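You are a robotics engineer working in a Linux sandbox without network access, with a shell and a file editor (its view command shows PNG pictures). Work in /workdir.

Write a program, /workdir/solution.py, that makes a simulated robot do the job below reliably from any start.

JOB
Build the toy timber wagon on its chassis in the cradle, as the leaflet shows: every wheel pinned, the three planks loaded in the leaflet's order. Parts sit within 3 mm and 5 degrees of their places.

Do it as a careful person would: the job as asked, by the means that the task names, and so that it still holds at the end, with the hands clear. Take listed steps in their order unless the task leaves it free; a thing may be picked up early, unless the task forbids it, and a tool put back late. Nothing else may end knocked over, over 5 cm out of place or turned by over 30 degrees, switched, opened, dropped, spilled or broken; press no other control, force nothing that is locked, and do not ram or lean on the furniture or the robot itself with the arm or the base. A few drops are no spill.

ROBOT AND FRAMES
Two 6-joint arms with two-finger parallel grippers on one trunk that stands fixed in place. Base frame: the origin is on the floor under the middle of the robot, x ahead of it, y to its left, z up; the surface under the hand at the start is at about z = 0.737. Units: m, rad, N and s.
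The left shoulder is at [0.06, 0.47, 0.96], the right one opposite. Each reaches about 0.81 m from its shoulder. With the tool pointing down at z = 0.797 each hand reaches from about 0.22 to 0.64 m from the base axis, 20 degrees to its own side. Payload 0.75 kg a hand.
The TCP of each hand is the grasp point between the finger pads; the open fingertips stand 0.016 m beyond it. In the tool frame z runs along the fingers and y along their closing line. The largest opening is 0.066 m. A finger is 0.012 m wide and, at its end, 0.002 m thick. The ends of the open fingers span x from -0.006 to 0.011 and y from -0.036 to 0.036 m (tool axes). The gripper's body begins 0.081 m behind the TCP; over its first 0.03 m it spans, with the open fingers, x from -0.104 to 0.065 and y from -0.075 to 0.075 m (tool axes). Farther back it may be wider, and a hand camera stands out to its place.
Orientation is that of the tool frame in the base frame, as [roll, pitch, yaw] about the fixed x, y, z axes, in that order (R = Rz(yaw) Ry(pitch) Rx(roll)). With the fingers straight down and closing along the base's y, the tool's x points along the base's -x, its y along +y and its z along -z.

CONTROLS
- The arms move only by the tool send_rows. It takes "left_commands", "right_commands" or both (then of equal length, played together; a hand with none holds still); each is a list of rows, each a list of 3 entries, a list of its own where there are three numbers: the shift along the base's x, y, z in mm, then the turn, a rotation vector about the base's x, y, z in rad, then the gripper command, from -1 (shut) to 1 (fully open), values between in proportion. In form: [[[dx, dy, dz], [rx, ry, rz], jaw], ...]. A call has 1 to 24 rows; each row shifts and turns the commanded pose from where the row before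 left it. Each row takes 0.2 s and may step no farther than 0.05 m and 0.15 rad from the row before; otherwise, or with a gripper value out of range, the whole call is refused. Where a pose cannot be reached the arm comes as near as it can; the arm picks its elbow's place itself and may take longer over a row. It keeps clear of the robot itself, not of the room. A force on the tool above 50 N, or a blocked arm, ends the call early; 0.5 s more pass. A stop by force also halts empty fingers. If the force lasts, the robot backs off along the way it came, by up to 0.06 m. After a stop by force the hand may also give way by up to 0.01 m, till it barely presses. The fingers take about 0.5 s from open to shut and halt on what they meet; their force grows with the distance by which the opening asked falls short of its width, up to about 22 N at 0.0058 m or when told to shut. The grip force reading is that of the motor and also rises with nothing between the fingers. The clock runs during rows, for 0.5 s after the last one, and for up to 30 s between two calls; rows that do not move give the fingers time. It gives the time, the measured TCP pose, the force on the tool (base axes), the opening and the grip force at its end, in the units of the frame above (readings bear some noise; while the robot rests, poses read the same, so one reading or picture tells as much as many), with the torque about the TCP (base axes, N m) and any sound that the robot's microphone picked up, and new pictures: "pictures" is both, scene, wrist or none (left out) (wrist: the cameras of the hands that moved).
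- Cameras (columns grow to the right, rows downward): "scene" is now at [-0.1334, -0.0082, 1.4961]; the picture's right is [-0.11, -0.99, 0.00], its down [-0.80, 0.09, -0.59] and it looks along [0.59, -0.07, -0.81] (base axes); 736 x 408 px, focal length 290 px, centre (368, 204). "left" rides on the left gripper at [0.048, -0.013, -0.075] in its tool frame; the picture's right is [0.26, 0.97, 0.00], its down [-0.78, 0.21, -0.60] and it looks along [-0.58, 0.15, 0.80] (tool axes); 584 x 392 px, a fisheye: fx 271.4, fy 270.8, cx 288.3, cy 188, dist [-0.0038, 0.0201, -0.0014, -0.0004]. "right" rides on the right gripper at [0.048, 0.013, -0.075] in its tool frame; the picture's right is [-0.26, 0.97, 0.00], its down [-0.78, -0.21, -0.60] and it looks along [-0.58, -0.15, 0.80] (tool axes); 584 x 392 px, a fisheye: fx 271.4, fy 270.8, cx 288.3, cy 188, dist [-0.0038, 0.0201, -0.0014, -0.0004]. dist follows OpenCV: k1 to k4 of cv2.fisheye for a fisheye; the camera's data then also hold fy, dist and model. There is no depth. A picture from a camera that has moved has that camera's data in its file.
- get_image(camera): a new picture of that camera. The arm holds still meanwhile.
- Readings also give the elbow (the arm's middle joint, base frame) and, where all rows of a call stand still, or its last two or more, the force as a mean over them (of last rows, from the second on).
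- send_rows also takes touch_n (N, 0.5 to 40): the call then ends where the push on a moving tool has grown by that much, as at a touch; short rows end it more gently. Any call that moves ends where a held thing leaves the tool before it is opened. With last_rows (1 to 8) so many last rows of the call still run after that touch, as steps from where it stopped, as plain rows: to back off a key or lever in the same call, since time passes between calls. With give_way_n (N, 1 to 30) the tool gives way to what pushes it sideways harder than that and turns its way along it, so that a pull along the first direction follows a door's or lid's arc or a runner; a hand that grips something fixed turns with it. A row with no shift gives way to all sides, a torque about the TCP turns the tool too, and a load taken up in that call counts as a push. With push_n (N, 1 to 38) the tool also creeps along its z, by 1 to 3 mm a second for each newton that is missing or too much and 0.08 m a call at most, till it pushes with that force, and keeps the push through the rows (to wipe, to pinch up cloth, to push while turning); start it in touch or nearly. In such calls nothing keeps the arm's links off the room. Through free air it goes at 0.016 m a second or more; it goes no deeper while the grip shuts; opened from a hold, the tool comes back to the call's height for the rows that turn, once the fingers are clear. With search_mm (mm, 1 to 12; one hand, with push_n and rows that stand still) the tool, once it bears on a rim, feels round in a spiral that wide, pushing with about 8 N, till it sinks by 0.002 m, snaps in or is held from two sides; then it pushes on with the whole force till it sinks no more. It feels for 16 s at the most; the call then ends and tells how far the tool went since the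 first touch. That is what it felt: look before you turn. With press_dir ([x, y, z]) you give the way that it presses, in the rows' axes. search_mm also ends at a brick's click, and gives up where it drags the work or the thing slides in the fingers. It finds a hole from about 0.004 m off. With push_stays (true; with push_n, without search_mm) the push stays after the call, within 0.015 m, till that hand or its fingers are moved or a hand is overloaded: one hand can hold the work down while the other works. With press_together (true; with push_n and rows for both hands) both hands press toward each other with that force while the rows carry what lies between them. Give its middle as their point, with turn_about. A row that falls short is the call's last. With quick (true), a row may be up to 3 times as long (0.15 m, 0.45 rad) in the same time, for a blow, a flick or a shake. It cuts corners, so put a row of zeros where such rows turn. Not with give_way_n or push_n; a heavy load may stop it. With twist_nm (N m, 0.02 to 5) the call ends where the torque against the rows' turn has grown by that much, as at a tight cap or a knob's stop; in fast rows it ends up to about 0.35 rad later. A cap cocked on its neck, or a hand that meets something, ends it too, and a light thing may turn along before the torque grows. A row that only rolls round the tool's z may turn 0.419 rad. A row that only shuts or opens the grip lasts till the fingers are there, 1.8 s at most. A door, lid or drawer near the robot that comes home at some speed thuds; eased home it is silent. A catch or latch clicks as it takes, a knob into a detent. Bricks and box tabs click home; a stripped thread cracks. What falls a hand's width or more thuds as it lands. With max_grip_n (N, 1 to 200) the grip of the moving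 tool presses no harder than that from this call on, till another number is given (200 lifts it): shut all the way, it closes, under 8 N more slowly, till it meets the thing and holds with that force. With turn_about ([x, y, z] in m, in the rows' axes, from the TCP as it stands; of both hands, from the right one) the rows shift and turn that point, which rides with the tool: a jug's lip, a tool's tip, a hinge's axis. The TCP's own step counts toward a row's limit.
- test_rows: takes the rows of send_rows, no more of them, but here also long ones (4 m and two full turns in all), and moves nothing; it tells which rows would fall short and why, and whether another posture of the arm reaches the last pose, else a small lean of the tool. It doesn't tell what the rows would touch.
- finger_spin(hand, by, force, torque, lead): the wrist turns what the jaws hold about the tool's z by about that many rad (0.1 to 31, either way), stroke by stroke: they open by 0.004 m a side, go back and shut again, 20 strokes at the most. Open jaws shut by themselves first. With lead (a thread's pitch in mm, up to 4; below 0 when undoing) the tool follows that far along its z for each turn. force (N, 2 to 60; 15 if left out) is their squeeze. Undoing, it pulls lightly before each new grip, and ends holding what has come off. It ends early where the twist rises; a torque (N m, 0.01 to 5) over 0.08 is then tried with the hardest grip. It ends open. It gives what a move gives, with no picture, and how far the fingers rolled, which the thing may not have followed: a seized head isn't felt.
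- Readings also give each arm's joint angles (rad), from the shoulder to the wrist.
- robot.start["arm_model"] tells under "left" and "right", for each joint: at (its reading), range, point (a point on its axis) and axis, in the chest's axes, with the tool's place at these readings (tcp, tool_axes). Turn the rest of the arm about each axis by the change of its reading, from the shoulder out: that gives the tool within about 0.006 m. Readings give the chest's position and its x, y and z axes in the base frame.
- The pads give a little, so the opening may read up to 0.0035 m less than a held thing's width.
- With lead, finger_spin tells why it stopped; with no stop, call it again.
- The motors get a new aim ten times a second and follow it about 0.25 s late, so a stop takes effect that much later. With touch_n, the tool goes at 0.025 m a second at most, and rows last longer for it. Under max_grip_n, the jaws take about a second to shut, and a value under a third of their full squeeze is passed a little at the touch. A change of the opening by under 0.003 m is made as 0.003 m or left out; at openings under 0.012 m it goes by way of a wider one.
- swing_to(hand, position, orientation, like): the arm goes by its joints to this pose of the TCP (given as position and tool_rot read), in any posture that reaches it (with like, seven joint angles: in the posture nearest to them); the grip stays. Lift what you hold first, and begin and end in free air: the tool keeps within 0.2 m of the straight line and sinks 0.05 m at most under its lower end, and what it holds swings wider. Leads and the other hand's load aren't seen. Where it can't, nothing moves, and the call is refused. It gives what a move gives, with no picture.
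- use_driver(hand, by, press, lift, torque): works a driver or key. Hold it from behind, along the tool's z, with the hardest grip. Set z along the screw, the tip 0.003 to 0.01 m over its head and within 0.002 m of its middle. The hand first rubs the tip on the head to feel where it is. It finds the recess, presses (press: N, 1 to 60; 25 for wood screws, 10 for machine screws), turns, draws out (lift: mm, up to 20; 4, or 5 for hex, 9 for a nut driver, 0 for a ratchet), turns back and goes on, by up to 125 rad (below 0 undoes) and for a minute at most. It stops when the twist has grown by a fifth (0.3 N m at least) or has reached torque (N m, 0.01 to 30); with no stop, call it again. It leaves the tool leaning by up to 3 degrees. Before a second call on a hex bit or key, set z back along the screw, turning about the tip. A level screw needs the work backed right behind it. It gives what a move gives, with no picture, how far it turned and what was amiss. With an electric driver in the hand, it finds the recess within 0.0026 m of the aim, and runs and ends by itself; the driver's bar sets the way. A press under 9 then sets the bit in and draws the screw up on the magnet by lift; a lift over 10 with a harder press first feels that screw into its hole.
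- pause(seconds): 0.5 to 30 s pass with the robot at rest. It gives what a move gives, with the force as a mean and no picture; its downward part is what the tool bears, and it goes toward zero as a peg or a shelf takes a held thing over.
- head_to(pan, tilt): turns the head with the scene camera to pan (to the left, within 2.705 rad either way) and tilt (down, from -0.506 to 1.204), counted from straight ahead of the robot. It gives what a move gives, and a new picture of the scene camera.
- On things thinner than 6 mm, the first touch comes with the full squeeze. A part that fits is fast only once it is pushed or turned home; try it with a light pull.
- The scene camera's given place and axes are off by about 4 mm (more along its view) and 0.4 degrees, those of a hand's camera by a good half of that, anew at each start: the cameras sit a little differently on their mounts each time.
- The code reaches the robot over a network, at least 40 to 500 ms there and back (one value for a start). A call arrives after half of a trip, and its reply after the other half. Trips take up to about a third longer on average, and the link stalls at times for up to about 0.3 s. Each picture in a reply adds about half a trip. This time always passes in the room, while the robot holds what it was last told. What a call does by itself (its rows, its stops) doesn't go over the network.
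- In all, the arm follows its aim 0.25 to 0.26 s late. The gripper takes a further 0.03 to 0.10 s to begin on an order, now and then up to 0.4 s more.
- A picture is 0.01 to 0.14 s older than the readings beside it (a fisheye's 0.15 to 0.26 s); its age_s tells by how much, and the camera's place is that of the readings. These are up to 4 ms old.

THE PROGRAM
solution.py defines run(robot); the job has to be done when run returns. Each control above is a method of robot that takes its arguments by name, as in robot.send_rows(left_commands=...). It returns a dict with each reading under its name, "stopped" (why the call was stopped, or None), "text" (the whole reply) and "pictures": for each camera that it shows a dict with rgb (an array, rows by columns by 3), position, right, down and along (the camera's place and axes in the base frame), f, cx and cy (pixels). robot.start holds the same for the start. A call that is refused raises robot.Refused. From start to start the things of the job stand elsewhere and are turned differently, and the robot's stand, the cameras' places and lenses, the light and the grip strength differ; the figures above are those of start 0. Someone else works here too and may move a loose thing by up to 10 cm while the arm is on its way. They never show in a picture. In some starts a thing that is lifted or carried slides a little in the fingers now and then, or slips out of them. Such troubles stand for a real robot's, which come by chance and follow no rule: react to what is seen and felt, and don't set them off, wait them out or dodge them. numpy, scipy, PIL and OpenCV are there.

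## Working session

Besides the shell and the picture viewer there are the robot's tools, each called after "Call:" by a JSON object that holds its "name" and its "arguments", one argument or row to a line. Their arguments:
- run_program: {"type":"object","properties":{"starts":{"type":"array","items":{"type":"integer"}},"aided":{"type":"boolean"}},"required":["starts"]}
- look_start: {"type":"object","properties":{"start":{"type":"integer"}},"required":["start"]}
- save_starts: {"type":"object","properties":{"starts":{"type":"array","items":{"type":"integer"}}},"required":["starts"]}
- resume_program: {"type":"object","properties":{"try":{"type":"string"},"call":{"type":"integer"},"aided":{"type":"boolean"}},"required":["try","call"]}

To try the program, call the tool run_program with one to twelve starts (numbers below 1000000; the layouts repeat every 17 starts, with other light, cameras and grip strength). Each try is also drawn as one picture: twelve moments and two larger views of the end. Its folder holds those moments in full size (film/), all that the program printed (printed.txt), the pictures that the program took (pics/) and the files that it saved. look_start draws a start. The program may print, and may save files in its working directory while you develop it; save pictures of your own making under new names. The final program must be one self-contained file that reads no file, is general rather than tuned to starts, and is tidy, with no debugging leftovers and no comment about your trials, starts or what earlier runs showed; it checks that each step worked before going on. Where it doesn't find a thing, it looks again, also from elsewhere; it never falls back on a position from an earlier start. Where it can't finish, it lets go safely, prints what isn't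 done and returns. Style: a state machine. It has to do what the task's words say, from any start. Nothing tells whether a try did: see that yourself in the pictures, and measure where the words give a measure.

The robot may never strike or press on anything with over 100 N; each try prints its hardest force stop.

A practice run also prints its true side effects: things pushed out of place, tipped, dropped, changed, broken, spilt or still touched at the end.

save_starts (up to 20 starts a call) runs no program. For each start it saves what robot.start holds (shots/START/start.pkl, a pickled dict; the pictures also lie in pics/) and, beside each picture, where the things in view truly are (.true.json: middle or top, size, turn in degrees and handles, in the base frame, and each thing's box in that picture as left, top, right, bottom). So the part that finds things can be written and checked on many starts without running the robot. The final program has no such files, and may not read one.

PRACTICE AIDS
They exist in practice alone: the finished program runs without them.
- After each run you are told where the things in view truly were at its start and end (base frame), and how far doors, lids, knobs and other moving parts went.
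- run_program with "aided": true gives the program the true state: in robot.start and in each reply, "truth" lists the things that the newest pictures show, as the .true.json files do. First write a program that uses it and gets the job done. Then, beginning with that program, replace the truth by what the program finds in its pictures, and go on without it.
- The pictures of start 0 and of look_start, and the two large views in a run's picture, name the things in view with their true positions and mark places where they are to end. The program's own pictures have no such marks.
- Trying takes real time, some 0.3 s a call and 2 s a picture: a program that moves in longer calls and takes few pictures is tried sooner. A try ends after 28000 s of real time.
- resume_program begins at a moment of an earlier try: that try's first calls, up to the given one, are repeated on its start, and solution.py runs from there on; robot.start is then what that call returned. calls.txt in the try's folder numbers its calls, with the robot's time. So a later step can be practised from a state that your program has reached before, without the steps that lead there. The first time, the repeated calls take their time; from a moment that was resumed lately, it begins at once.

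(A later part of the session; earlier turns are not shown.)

View /workdir/v/a.png

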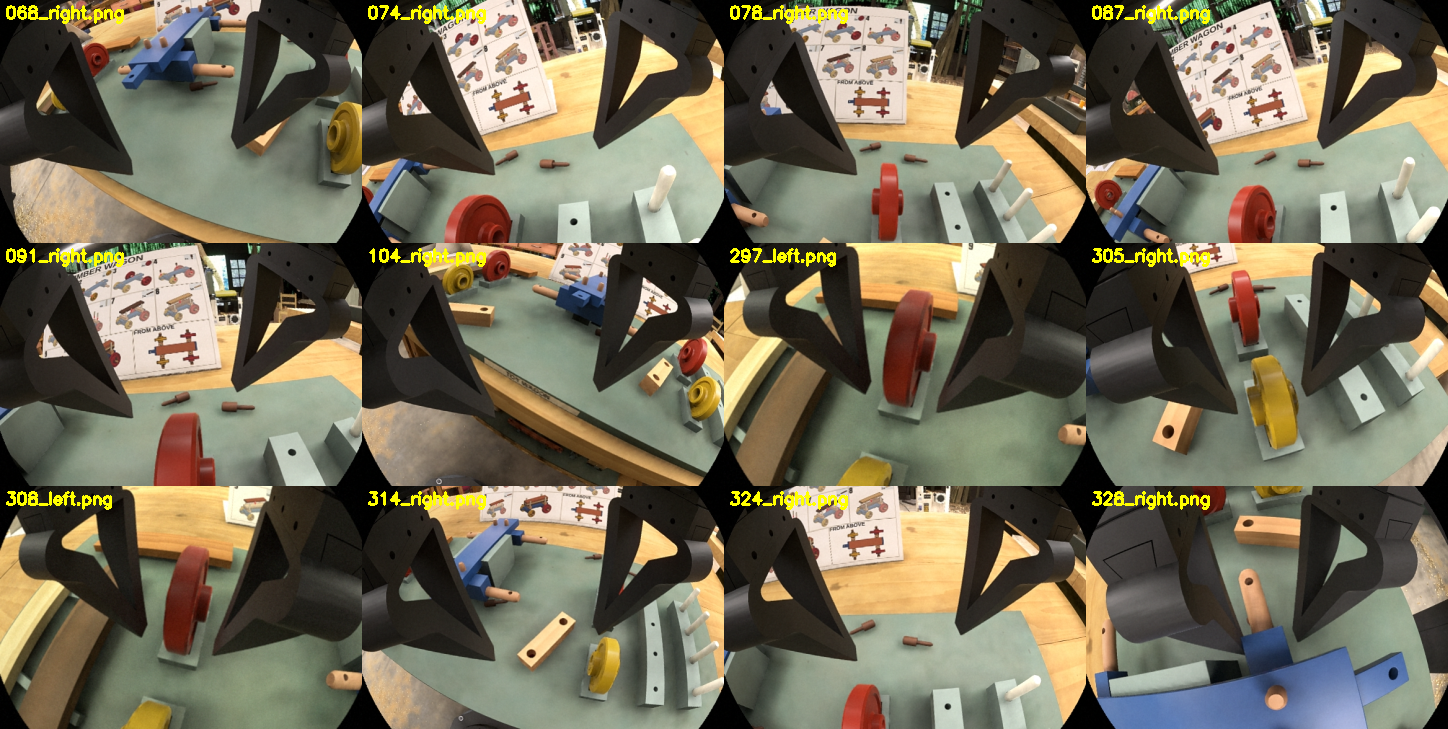

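```bash
cd /workdir && wc -l src/*.py && ls
```

```text
    18 src/00_head.py
   182 src/10_geom.py
    90 src/20_model.py
   192 src/25_kit.py
   230 src/30_vision.py
    80 src/40_kin.py
    93 src/45_site.py
   224 src/50_arm.py
   122 src/60_survey.py
   167 src/65_find.py
   108 src/67_look.py
   138 src/70_plan.py
   218 src/75_handle.py
    76 src/80_board.py
   267 src/90_main.py
  2205 total
bm.py
data
dev.py
e.py
ed.py
ev.sh
exp
fake.py
fb.py
fd.py
lay.py
lg.py
mb.py
mc.py
mk.sh
mont.py
old
pics
pm.sh
rs.py
runs
sb.py
shots
show.sh
solution.py
src
start0
sv.py
t11.py
t12.py
t13.py
t14.py
t15.py
t16.py
t17.py
t18.py
t19.py
t20.py
t21.py
t22.py
t23.py
t24.py
t25.py
t26.py
t27.py
t28.py
t29.py
t30.py
t31.py
t32.py
t33.py
t34.py
t35.py
t36.py
t37.py
t38.py
t39.py
t40.py
t41.py
t42.py
t43.py
t44.py
t45.py
t46.py
t47.py
t48.py
tr.py
v
wb.py
```

```bash
cd /workdir && cat src/00_head.py src/10_geom.py src/20_model.py src/25_kit.py
```

```text
"""Builds the toy timber wagon on its chassis.

Lengths are in mm. The work frame is that of the jig board: its origin lies on the board between the
stands of the large wheels, x points to the leaflet, y to the left and z up.
"""
import contextlib
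import copy
import functools
import itertools

import cv2
import numpy as np
from scipy.optimize import least_squares
from scipy.spatial.transform import Rotation

RNG = np.random.default_rng(0)
DEG = np.pi / 180
X, Y, Z = np.eye(3)


# ---------------------------------------------------------------- geometry

def pose(p=(0, 0, 0), R=None):
    T = np.eye(4)
    T[:3, 3] = p
    if R is not None:
        T[:3, :3] = R
    return T


def rot(v):
    return cv2.Rodrigues(np.asarray(v, float))[0]


def rotvec(R):
    return Rotation.from_matrix(R[:3, :3]).as_rotvec()


def turn(axis, degrees):
    return pose(R=rot(axis * degrees * DEG))


def inv(T):
    return pose(-T[:3, 3] @ T[:3, :3], T[:3, :3].T)


def apply(T, P):
    if T.ndim > 2:
        return P @ np.swapaxes(T[:, :3, :3], 1, 2) + T[:, None, :3, 3]
    return np.asarray(P) @ T[:3, :3].T + T[:3, 3]


def norm(v):
    return np.sqrt(np.einsum("...i,...i", v, v))


def unit(v):
    return v / (norm(v)[..., None] + 1e-12)


def angle(a, b):
    return np.arccos(np.clip(unit(a) @ unit(b), -1, 1)) / DEG


def from_twist(d):
    return pose(d[:3], rot(d[3:]))


def to_twist(T):
    return np.r_[T[:3, 3], rotvec(T)]


def swing(a, b):
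    """The least rotation that takes direction a to direction b."""
    axis = np.cross(a, b)
    if norm(axis) < 1e-9:
        axis = np.cross(a, (0.6, 0.8, 0.1))
    return rot(unit(axis) * angle(a, b) * DEG)


def about(point, R):
    return pose(point - R @ point, R)


def blend(A, B, share):
    R = rot(rotvec(B[:3, :3] @ A[:3, :3].T) * share) @ A[:3, :3]
    return pose(A[:3, 3] + (B[:3, 3] - A[:3, 3]) * share, R)


def ramp(x, easy, hard):
    """A cost that is 0 on the easy side of one value, grows to 1 at the hard one and is endless beyond."""
    share = np.maximum((x - easy) / (hard - easy), 0)
    return np.where(share > 1, np.inf, share ** 2)


def first(pair):
    return pair[0]


def along(a, b, step):
    """Evenly spread points on a segment, with its direction at each."""
    n = int(np.clip(norm(b - a) / step + 0.5, 1, 60))
    return a + np.outer((np.arange(n) + 0.5) / n, b - a), np.tile(unit(b - a), (n, 1))


class Block:
    """A convex solid with six faces. Its corners are numbered by the bits of their x, y and z side."""
    FACES = np.array([(0, 1, 3, 2), (4, 6, 7, 5), (0, 4, 5, 1), (2, 3, 7, 6), (0, 2, 6, 4), (1, 5, 7, 3)])
    EDGES = [(i, i | bit) for i in range(8) for bit in (1, 2, 4) if not i & bit]

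    def __init__(self, paint, corners):
        self.paint, self.corners = paint, np.asarray(corners, float)
        self.centre = self.corners.mean(0)
        self.radius = norm(self.corners - self.centre).max()
        quads = self.corners[self.FACES]
        normals = unit(np.cross(quads[:, 2] - quads[:, 0], quads[:, 3] - quads[:, 1]))
        self.normals = normals * np.sign((normals * (quads.mean(1) - self.centre)).sum(1))[:, None]
        self.offsets = (self.normals * quads.mean(1)).sum(1)

    def hit(self, eye, rays):
        slope = rays @ self.normals.T
        t = (self.offsets - self.normals @ eye) / np.where(slope == 0, 1e-12, slope)
        enter = np.where(slope < 0, t, -np.inf)
        near, far = enter.max(1), np.where(slope >= 0, t, np.inf).min(1)
        return np.where((near < far) & (near > 0), near, np.inf), self.normals[enter.argmax(1)]

    def outline(self, eye, step):
        return [along(self.corners[i], self.corners[j], step) for i, j in self.EDGES]

    def skin(self, steps):
        """Points all over the faces."""
        sides = [norm(self.corners[bit] - self.corners[0]) for bit in (4, 2, 1)]
        u = np.array(list(itertools.product(*[np.linspace(0, 1, int(a / b) + 2) for a, b in zip(sides, steps)])))
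        u = u[((u == 0) | (u == 1)).any(1)]
        bits = np.array(list(itertools.product((0, 1), repeat=3)))
        return np.where(bits, u[:, None], 1 - u[:, None]).prod(-1) @ self.corners


class Cone:
    """A cone frustum from point a with radius ra to point b with radius rb."""

    def __init__(self, paint, a, b, ra, rb):
        self.paint, self.a, self.b, self.ra, self.rb = paint, np.asarray(a, float), np.asarray(b, float), ra, rb
        self.length, self.axis = norm(self.b - self.a), unit(self.b - self.a)
        self.taper = (rb - ra) / self.length
        self.centre, self.radius = (self.a + self.b) / 2, np.hypot(self.length / 2, max(ra, rb))

    def hit(self, eye, rays):
        h, dh = (eye - self.a) @ self.axis, rays @ self.axis + 1e-12
        side, dside = eye - self.a - h * self.axis, rays - np.outer(dh, self.axis)
        r, dr = self.ra + self.taper * h, self.taper * dh
        qa, qb = (dside ** 2).sum(1) - dr ** 2 + 1e-12, dside @ side - r * dr
        root = qb ** 2 - qa * (side @ side - r ** 2)
        t = (-qb - np.sqrt(np.maximum(root, 0))) / qa
        normal = unit(unit(side + t[:, None] * dside) - self.taper * self.axis)
        t = np.where((root > 0) & (t > 0) & (abs(h + t * dh - self.length / 2) <= self.length / 2), t, np.inf)
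        if not 0 < h < self.length:
            level, rim, way = (0, self.ra, -1) if h <= 0 else (self.length, self.rb, 1)
            cap = (level - h) / dh
            on = (cap > 0) & (norm(side + cap[:, None] * dside) < rim)
            t[on], normal[on] = cap[on], way * self.axis
        return t, normal

    def outline(self, eye, step):
        h = (eye - self.a) @ self.axis
        side = eye - self.a - h * self.axis + 1e-6 * np.cross(self.axis, (0.6, 0.8, 0.1))
        u = unit(side)
        v = np.cross(self.axis, u)
        lines = []
        for middle, r in ((self.a, self.ra), (self.b, self.rb))[int(self.length < 0.3):]:
            n = int(np.clip(2 * np.pi * r / step, 8, 90))
            c, s = np.cos(np.arange(n) * 2 * np.pi / n)[:, None], np.sin(np.arange(n) * 2 * np.pi / n)[:, None]
            lines.append((middle + r * (c * u + s * v), c * v - s * u))
        c = (self.ra + self.taper * h) / norm(side)
        if abs(c) < 1 and self.length > 0.5 * step:
            for s in (np.sqrt(1 - c * c), -np.sqrt(1 - c * c)):
                lines.append(along(self.a + self.ra * (c * u + s * v), self.b + self.rb * (c * u + s * v), step))
        return lines


def box(paint, xs, ys, zs, scale=1.0):
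    return [Block(paint, np.array(list(itertools.product(xs, ys, zs))) * scale)]


def lathe(paint, origin, axis, profile, scale=1.0):
    """Turned solids from a profile of (place along the axis, radius) pairs."""
    return [Cone(paint, (origin + axis * h0) * scale, (origin + axis * h1) * scale, r0 * scale, r1 * scale)
            for (h0, r0), (h1, r1) in zip(profile, profile[1:]) if h1 > h0]


def hole(origin, axis, radius, scale):
    return lathe("hole", origin, axis, [(-0.1, radius), (0.05, radius)], scale)


class Body:
    def __init__(self, name, solids, place=None):
        self.name, self.solids, self.pose = name, solids, place

    def moved(self, place):
        return Body(self.name, self.solids, place)


# ---------------------------------------------------------------- models of the kit and the hand
# The kit's sizes are those of its drawing; one scale, measured at the start, applies to all of them.

def tint_of(rgb):
    """Brightness and two hues on a log scale. The highlights, which the cameras squeeze, are spread again."""
    mix = np.float32([(0.3, 1, 0), (0.5, -1, -1), (0.2, 0, 1)])
    return (np.log(rgb + 14) - 0.3 * np.log(1 - (rgb / 290) ** 4)) @ mix


LENS_CIRCLE = 290
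COLOURS = {"room": (120, 110, 100), "robot": (40, 38, 38), "finger": (42, 40, 38), "board": (126, 138, 119),
           "fixture": (140, 151, 135), "bench": (211, 185, 128), "paper": (218, 212, 195), "blue": (85, 110, 165),
           "wood": (220, 187, 140), "hole": (55, 37, 24), "yellow": (200, 158, 36), "red": (168, 48, 40),
           "pin": (107, 78, 60), "stake": (205, 196, 172), "dark": (143, 104, 80), "pale": (238, 225, 180),
           "reddish": (212, 142, 94)}
PAINT = {name: number for number, name in enumerate(COLOURS)}
TINTS = tint_of(np.float32(list(COLOURS.values())))
TINT_WEIGHT = np.array([0.45, 1, 1])

AXLES = ((-38, 32), (98, 40))
AXLE_END, SHOULDER, PIN_HOLE, DECK, STAKE_HOLE = 89, 42, 78, 66, 28.5
RACK_X, PIN_RACK, STAKE_RACK, RACK_TOP = (-115, -70, -25, 20), -275, -340, 24
BOARD_X, BOARD_Y, BENCH = (-185, 155), (-430, 430), -12
ORIGIN = np.zeros(3)
FINGERTIP = np.array([3.8, 0, 16])
WIDEST = 66


def chassis_solids(s):
    solids = box("blue", (-72, 132), (-22, 22), (52, DECK), s) + box("blue", (-102, -72), (-8, 8), (54, 64), s)
    solids += hole((-93, 0, 64), Z, 3, s)
    for x, z in AXLES:
        solids += box("blue", (x - 11, x + 11), (-SHOULDER, SHOULDER), (z - 11, 52), s)
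        for side in (1, -1):
            solids += lathe("wood", (x, 0, z), side * Y, [(SHOULDER, 7), (AXLE_END - 4, 7), (AXLE_END, 4.8)], s)
            solids += hole((x, side * PIN_HOLE, z + 7), Z, 2.5, s)
            solids += lathe("wood", (x, side * 12, DECK), Z, [(0, 4), (8, 4), (12, 2.8)], s)
    return solids


def jig_solids(s):
    solids = box("board", BOARD_X, BOARD_Y, (BENCH, 0), s) + box("fixture", (-18, 78), (-22, 22), (0, 52), s)
    for side in (1, -1):
        solids += box("fixture", (-10, 70), (side * 22.5, side * 34), (0, 62), s)
        for x, half in ((-100, 33), (0, 36.6)):
            solids += box("fixture", (x - half, x + half), (side * 190, side * 220), (0, 12), s)
            solids += box("hole", (x - half + 8, x + half - 8), (side * 197.4, side * 212.6), (11.9, 12.05), s)
        solids += box("fixture", (side * 55 - 55, side * 55 - 45), (262, 394), (0, 8), s)
        solids += box("fixture", (82, 132), (side * 55 + 264, side * 55 + 276), (0, 8), s)
    for y in (PIN_RACK, STAKE_RACK):
        solids += box("fixture", (-133, 38), (y - 13, y + 13), (0, RACK_TOP), s)
    for x in RACK_X:
        solids += hole((x, PIN_RACK, RACK_TOP), Z, 2.7, s) + hole((x, STAKE_RACK, RACK_TOP), Z, 5.3, s)
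    return solids


def room_solids(s):
    """The bench and the slope on which the leaflet stands, around the board's first place."""
    slope = [(x + 0.55 * (z - BENCH), y, z) for x in (183, 260) for y in (-300, 300) for z in (BENCH, 270)]
    return box("bench", (-201, 570), (-610, 610), (BENCH - 0.5, BENCH), s) + [Block("paper", slope)]


def stand_solids():
    """The robot's own plate and the feet of its arms, in the base frame."""
    solids = box("robot", (-300, 170), (-620, 620), (780, 833))
    return solids + sum((lathe("robot", (60, side * 470, 833), Z, [(0, 85), (160, 70)]) for side in (1, -1)), [])


def finger_solids(gap, paint="robot", grow=0.0):
    sections = ((-45, (-22.4, 21.2), (5.7, 27.4)), (FINGERTIP[2] + grow, (-1.2, 8.8), (0, 1.5)))
    return [Block(paint, [(xs[i] + grow * (2 * i - 1), side * (gap / 2 + ys[j] + grow * (2 * j - 1)), z)
                          for i in (0, 1) for j in (0, 1) for z, xs, ys in sections]) for side in (1, -1)]


def palm_solids(gap):
    """The roots of the fingers and the rail that they run on."""
    solids = box("robot", (-27, 27), (-75, 75), (-103, -78))
    for side in (1, -1):
        solids += box("robot", (-25, 29), (side * (gap / 2 + 4.5), side * (gap / 2 + 30)), (-78, -44))
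    return solids


def housing_solids(side):
    """The two cameras on a hand, and its motors up to the wrist."""
    return (box("robot", (42, 65), (side * 3, side * 27), (-95, -69))
            + box("robot", (27, 50), (side * 3, side * 18), (-103, -85))
            + box("robot", (-104, -55), (-22, 22), (-133, -95)) + box("robot", (-55, -20), (-15, 15), (-125, -100))
            + box("robot", (-25, 32), (-20, 20), (-215, -103)))


# ---------------------------------------------------------------- the parts and their seats
# A part's origin is the middle of its thickest piece, and it goes into its seat along its own -z.

class Grip:
    """A way to hold a part. The cost says how ill it suits fitting the part; an endless one is for carrying."""

    def __init__(self, tip, approach, closing, width, cost=np.inf, risk=0):
        R = np.array([np.cross(closing, approach), closing, approach]).T
        self.pose, self.width, self.cost, self.risk = pose(np.array(tip, float) - R @ FINGERTIP, R), width, cost, risk
        self.closed = self

    def askew(self, pivot, degrees, width):
        """The hand comes turned about the part's x direction, and the part turns to its pads as they close."""
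        grip = copy.copy(self)
        grip.pose, grip.width = about(pivot, rot(X * degrees * DEG)) @ self.pose, width
        grip.risk += 1 + abs(degrees) / 25
        return grip

    def varied(self):
        """Nearly the same grip, which may fit where this one just does not."""
        grip, shift = copy.copy(self), pose(RNG.uniform(-1.5, 1.5, 3) * (1, 1, 0.5) - Z)
        grip.pose = self.pose @ shift @ about(FINGERTIP, rot(RNG.uniform(-8, 8, 3) * (0.4, 1, 1) * DEG))
        grip.risk += 1
        return grip


def slanted(degrees):
    return np.array([np.sin(degrees * DEG), 0, -np.cos(degrees * DEG)])


def rod_grip(height, radius, degrees, way, cost=np.inf, risk=0):
    """Fingers across a rod at an angle to it, their far corner level with its far side."""
    c = np.cos(degrees * DEG)
    tip = (max(max(radius, 3.8) - 0.3 - 5 * abs(c), 0), 0, height - 6 * c)
    return Grip(tip, slanted(degrees), way * Y, 2 * radius, cost, risk)


def pinches(height, radius, risk):
    """Grips for getting a rod out of a tight place."""
    grips = [rod_grip(height, radius, a, way, risk=risk) for a in (75, 90, 105) for way in (1, -1)]
    return grips + [grip.askew(height * Z, a, grip.width + abs(a) / 3.3)
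                    for grip in grips for a in (25, -25, 45, -45, 65, -65)]


def all_round(step):
    return [turn(Z, a) for a in range(0, 360, step)]


def either_end(turns):
    return turns + [turn(X, 180) @ T for T in turns]


def resting(height, axis=X, degrees=0):
    return pose((0, 0, height)) @ turn(axis, degrees)


class Kind:
    """A sort of part: its shape, the turns that leave it the same, its grips and the ways it can lie.

    It may be put down in the first few of those ways, or into one of its berths in the jig.
    """

    def __init__(self, name, solids, half, turns, grips, rests, few=1):
        self.stands, self.berths = rests[:few], []
        self.name, self.solids, self.half, self.grips, self.rests = name, solids, np.array(half), grips, rests
        self.turns, self.paint, self.round = np.array(turns), solids[0].paint, len(turns) > 4
        self.hull = np.vstack([points for solid in solids for points, _ in solid.outline(1e3 * X, 8)])

    def aligned(self, place, like):
        """Of the poses that look the same as one, the nearest to another."""
        places = place @ self.turns
        return places[(places[:, :3, :3] * like[:3, :3]).sum((1, 2)).argmax()]

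    def apart(self, place, other):
        return norm(apply(self.aligned(place, other), self.hull) - apply(other, self.hull)).max()


def wheel_kind(name, paint, r, s):
    profile = [(-14, 12), (-7, 12), (-7, r - 1.5), (-5.5, r), (5.5, r), (7, r - 1.5), (7, 12), (14, 12)]
    grips = [Grip((0.62 * r * s, 0, 0), -X, Z, 14 * s, 0)]
    grips += [Grip((0, 0, 8 * s + 5 * np.sin(a * DEG)), slanted(a), way * Y, 24 * s, 2.5)
              for a in (20, 40, 55) for way in (1, -1)]
    return Kind(name, lathe(paint, ORIGIN, Z, profile, s), np.array([r, r, 14]) * s, either_end(all_round(8)),
                grips, [resting(14 * s), resting(r * s, X, 90), resting(17 * s, X, 19)])


def pin_kind(s):
    profile = [(-28.2, 1.1), (-25.5, 2.45), (-8.3, 2.45), (-8.3, 5.45), (7.3, 5.45), (8.3, 4.45)]
    grips = [rod_grip(1.5, 5.45 * s, a, -1, ((a - 55) / 25) ** 2) for a in (15, 30, 45, 50, 55, 60)]
    grips += [rod_grip(1.5, 5.45 * s, a, 1, 0.3 + (a / 60) ** 2) for a in (0, 15, 30, 45, 55, 62, 70)]
    grips += [rod_grip(0, 5.45 * s, a, way) for a in (120, 135, 150, 180) for way in (1, -1)]
    lengthwise = [Grip((4.5 * s, y, -10 * s), X, way * Z, 36.5 * s, risk=1 + abs(y) / 3)
                  for y in (0, 3, -3) for way in (1, -1)]
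    grips += lengthwise + [grip.askew(-10 * s * Z, a, 37.5 * s) for grip in lengthwise for a in (16, -16)]
    grips += pinches(0, 5.45 * s, 0) + pinches(-15 * s, 2.45 * s, 1) + pinches(-21 * s, 2.45 * s, 1)
    return Kind("linchpin", lathe("pin", ORIGIN, Z, profile, s), np.array([5.45, 5.45, 28.2]) * s, all_round(10),
                grips, [resting(5.45 * s, Y, 90), resting(8.3 * s, Y, 180), resting(28.2 * s)])


def stake_kind(s):
    profile = [(-32, 3.5), (-30.5, 5), (30.5, 5), (32, 3.5)]
    grips = [rod_grip((20 - a / 5) * s, 5 * s, a, 1, ((a - 20) / 60) ** 2) for a in (0, 15, 30, 45, 55, 65, 75)]
    grips += [rod_grip(8 * s, 5 * s, a, -1, 0.2) for a in (45, 55, 65, 75)]
    grips += pinches(0, 5 * s, 0) + pinches(20 * s, 5 * s, 0.5)
    return Kind("stake", lathe("stake", ORIGIN, Z, profile, s), np.array([5, 5, 32]) * s,
                either_end(all_round(12)), grips, [resting(5 * s, Y, 90), resting(32 * s)])


def bolster_kind(s):
    solids = box("wood", (-40, 40), (-11, 11), (-10, 10), s)
    for side in (1, -1):
        solids += hole((side * STAKE_HOLE, 0, 10), Z, 5.1, s) + hole((side * 12, 0, -10), -Z, 4.2, s)
    grips = [Grip((x + a / 10, 0, a / 20 - 5), slanted(a), way * Y, 22 * s, (a / 80) ** 2 + (x / 40) ** 2)
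             for a in (0, 15, 30, 40, 50, 60, 68) for x in (0, -12, -24) for way in (1, -1)]
    for roll, width in ((0, 22), (90, 20), (180, 22), (270, 20)):
        R = turn(X, roll)[:3, :3]
        grips += [Grip(R @ (-16, 0, -3), R @ slanted(a), R @ Y * way, width * s)
                  for a in (15, 30, 45, 60) for way in (1, -1)]
        grips += [Grip(R @ (0, 0, -2), -R @ Z, R @ Y * way, width * s).askew(ORIGIN, a, 27.5 * s)
                  for a in (20, -20) for way in (1, -1)]
    rests = [resting(10 * s), resting(40 * s, Y, 90), resting(11 * s, X, 90), resting(10 * s, X, 180)]
    return Kind("bolster", solids, np.array([40, 11, 10]) * s, all_round(180), grips, rests, 2)


def plank_kind(paint, s):
    grips = [Grip((x + a / 10, 0, a / 14 - 4.5), slanted(a), way * Y, 44 * s, (a / 70) ** 2 + (x / 40) ** 2)
             for a in (0, 15, 30, 40, 50, 60) for x in (0, -15, -30) for way in (1, -1)]
    return Kind(paint + " plank", box(paint, (-95, 95), (-22, 22), (-6, 6), s), np.array([95, 22, 6]) * s,
                either_end(all_round(180)), grips, [resting(6 * s)])


class Part(Body):
    """One part of the kit. Its pose is None while it is lost or in a hand."""

    def __init__(self, kind, place=None):
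        super().__init__(kind.name, kind.solids, place)
        self.kind, self.seat = kind, None
        self.last_seen, self.searches, self.fumbles, self.tried_grips = ORIGIN, 0, 0, []

    def sit(self, seat):
        self.seat, seat.part = seat, self

    def unseat(self):
        if self.seat:
            self.seat.part = self.seat = None

    def lose(self, place):
        self.unseat()
        self.pose, self.last_seen, self.searches = None, place[:3, 3], 0


class Seat:
    """Where a part belongs on the chassis, how far it slides to there, and how much of that is a chamfer."""

    def __init__(self, name, kind, place, depth, chamfer):
        self.name, self.kind, self.place, self.depth, self.chamfer, self.part = name, kind, place, depth, chamfer, None

    def covers(self, other):
        """Whether the part in this seat bars the way into another one."""
        beyond = apply(inv(other.place) @ self.place, self.kind.hull)
        beyond = beyond[beyond[:, 2] > other.kind.half[2] + 1]
        return (abs(beyond[:, :2]) < other.kind.half[:2] + 0.5).all(1).any()


def kit(s):
    """The seats in the leaflet's order, and the parts. Those with a stand in the jig are first looked for there."""
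    def at(x, y, z, axis=X, degrees=0):
        return pose(np.array([x, y, z]) * s) @ turn(axis, degrees)

    pin, bolster, stake = pin_kind(s), bolster_kind(s), stake_kind(s)
    wheels = wheel_kind("small wheel", "yellow", 30, s), wheel_kind("large wheel", "red", 37.8, s)
    planks = [plank_kind(paint, s) for paint in ("dark", "pale", "reddish")]
    ends, sides = list(zip(("front", "rear"), AXLES)), (("right", -1), ("left", 1))
    seats = [Seat(f"{end} {side} wheel", kind, at(x, k * (SHOULDER + 14.5), z, X, -90 * k), 46.5 * s, 4.5)
             for (end, (x, z)), kind in zip(ends, wheels) for side, k in sides]
    seats += [Seat(f"{end} {side} linchpin", pin, at(x, k * PIN_HOLE, z + 15.3), 20 * s, 2.5)
              for side, k in sides for end, (x, z) in ends[::-1]]
    seats += [Seat(f"{end} bolster", bolster, at(x, 0, DECK + 10, Z, 90), 12 * s, 3.5) for end, (x, _) in ends[::-1]]
    seats += [Seat(f"{end} {side} stake", stake, at(x, k * STAKE_HOLE, DECK + 37), 15 * s, 2)
              for end, (x, _) in ends[::-1] for side, k in sides[::-1]]
    seats += [Seat(kind.name, kind, at(30, 0, DECK + 26 + 12 * i), (49 - 12 * i) * s, 2)
              for i, kind in enumerate(planks)]
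    for kind, x in zip(wheels, (-100, 0)):
        kind.berths = [at(x, k * 205, kind.half[0] / s, X, 90) for k in (1, -1)]
    for kind in planks:
        kind.berths = [at(-50, 290, 14), at(-50, 368.5, 14), at(107, 270, 14, Z, 90)]
    stake.berths = [at(x, STAKE_RACK, 41) for x in RACK_X]
    parts = [Part(kind, kind.berths[i]) for i, kind in enumerate(planks)]
    parts += [Part(kind, berth) for kind in wheels for berth in kind.berths] + [Part(bolster) for _ in range(2)]
    return seats, parts + [Part(stake, berth) for berth in stake.berths] + [Part(pin) for _ in range(4)]
```

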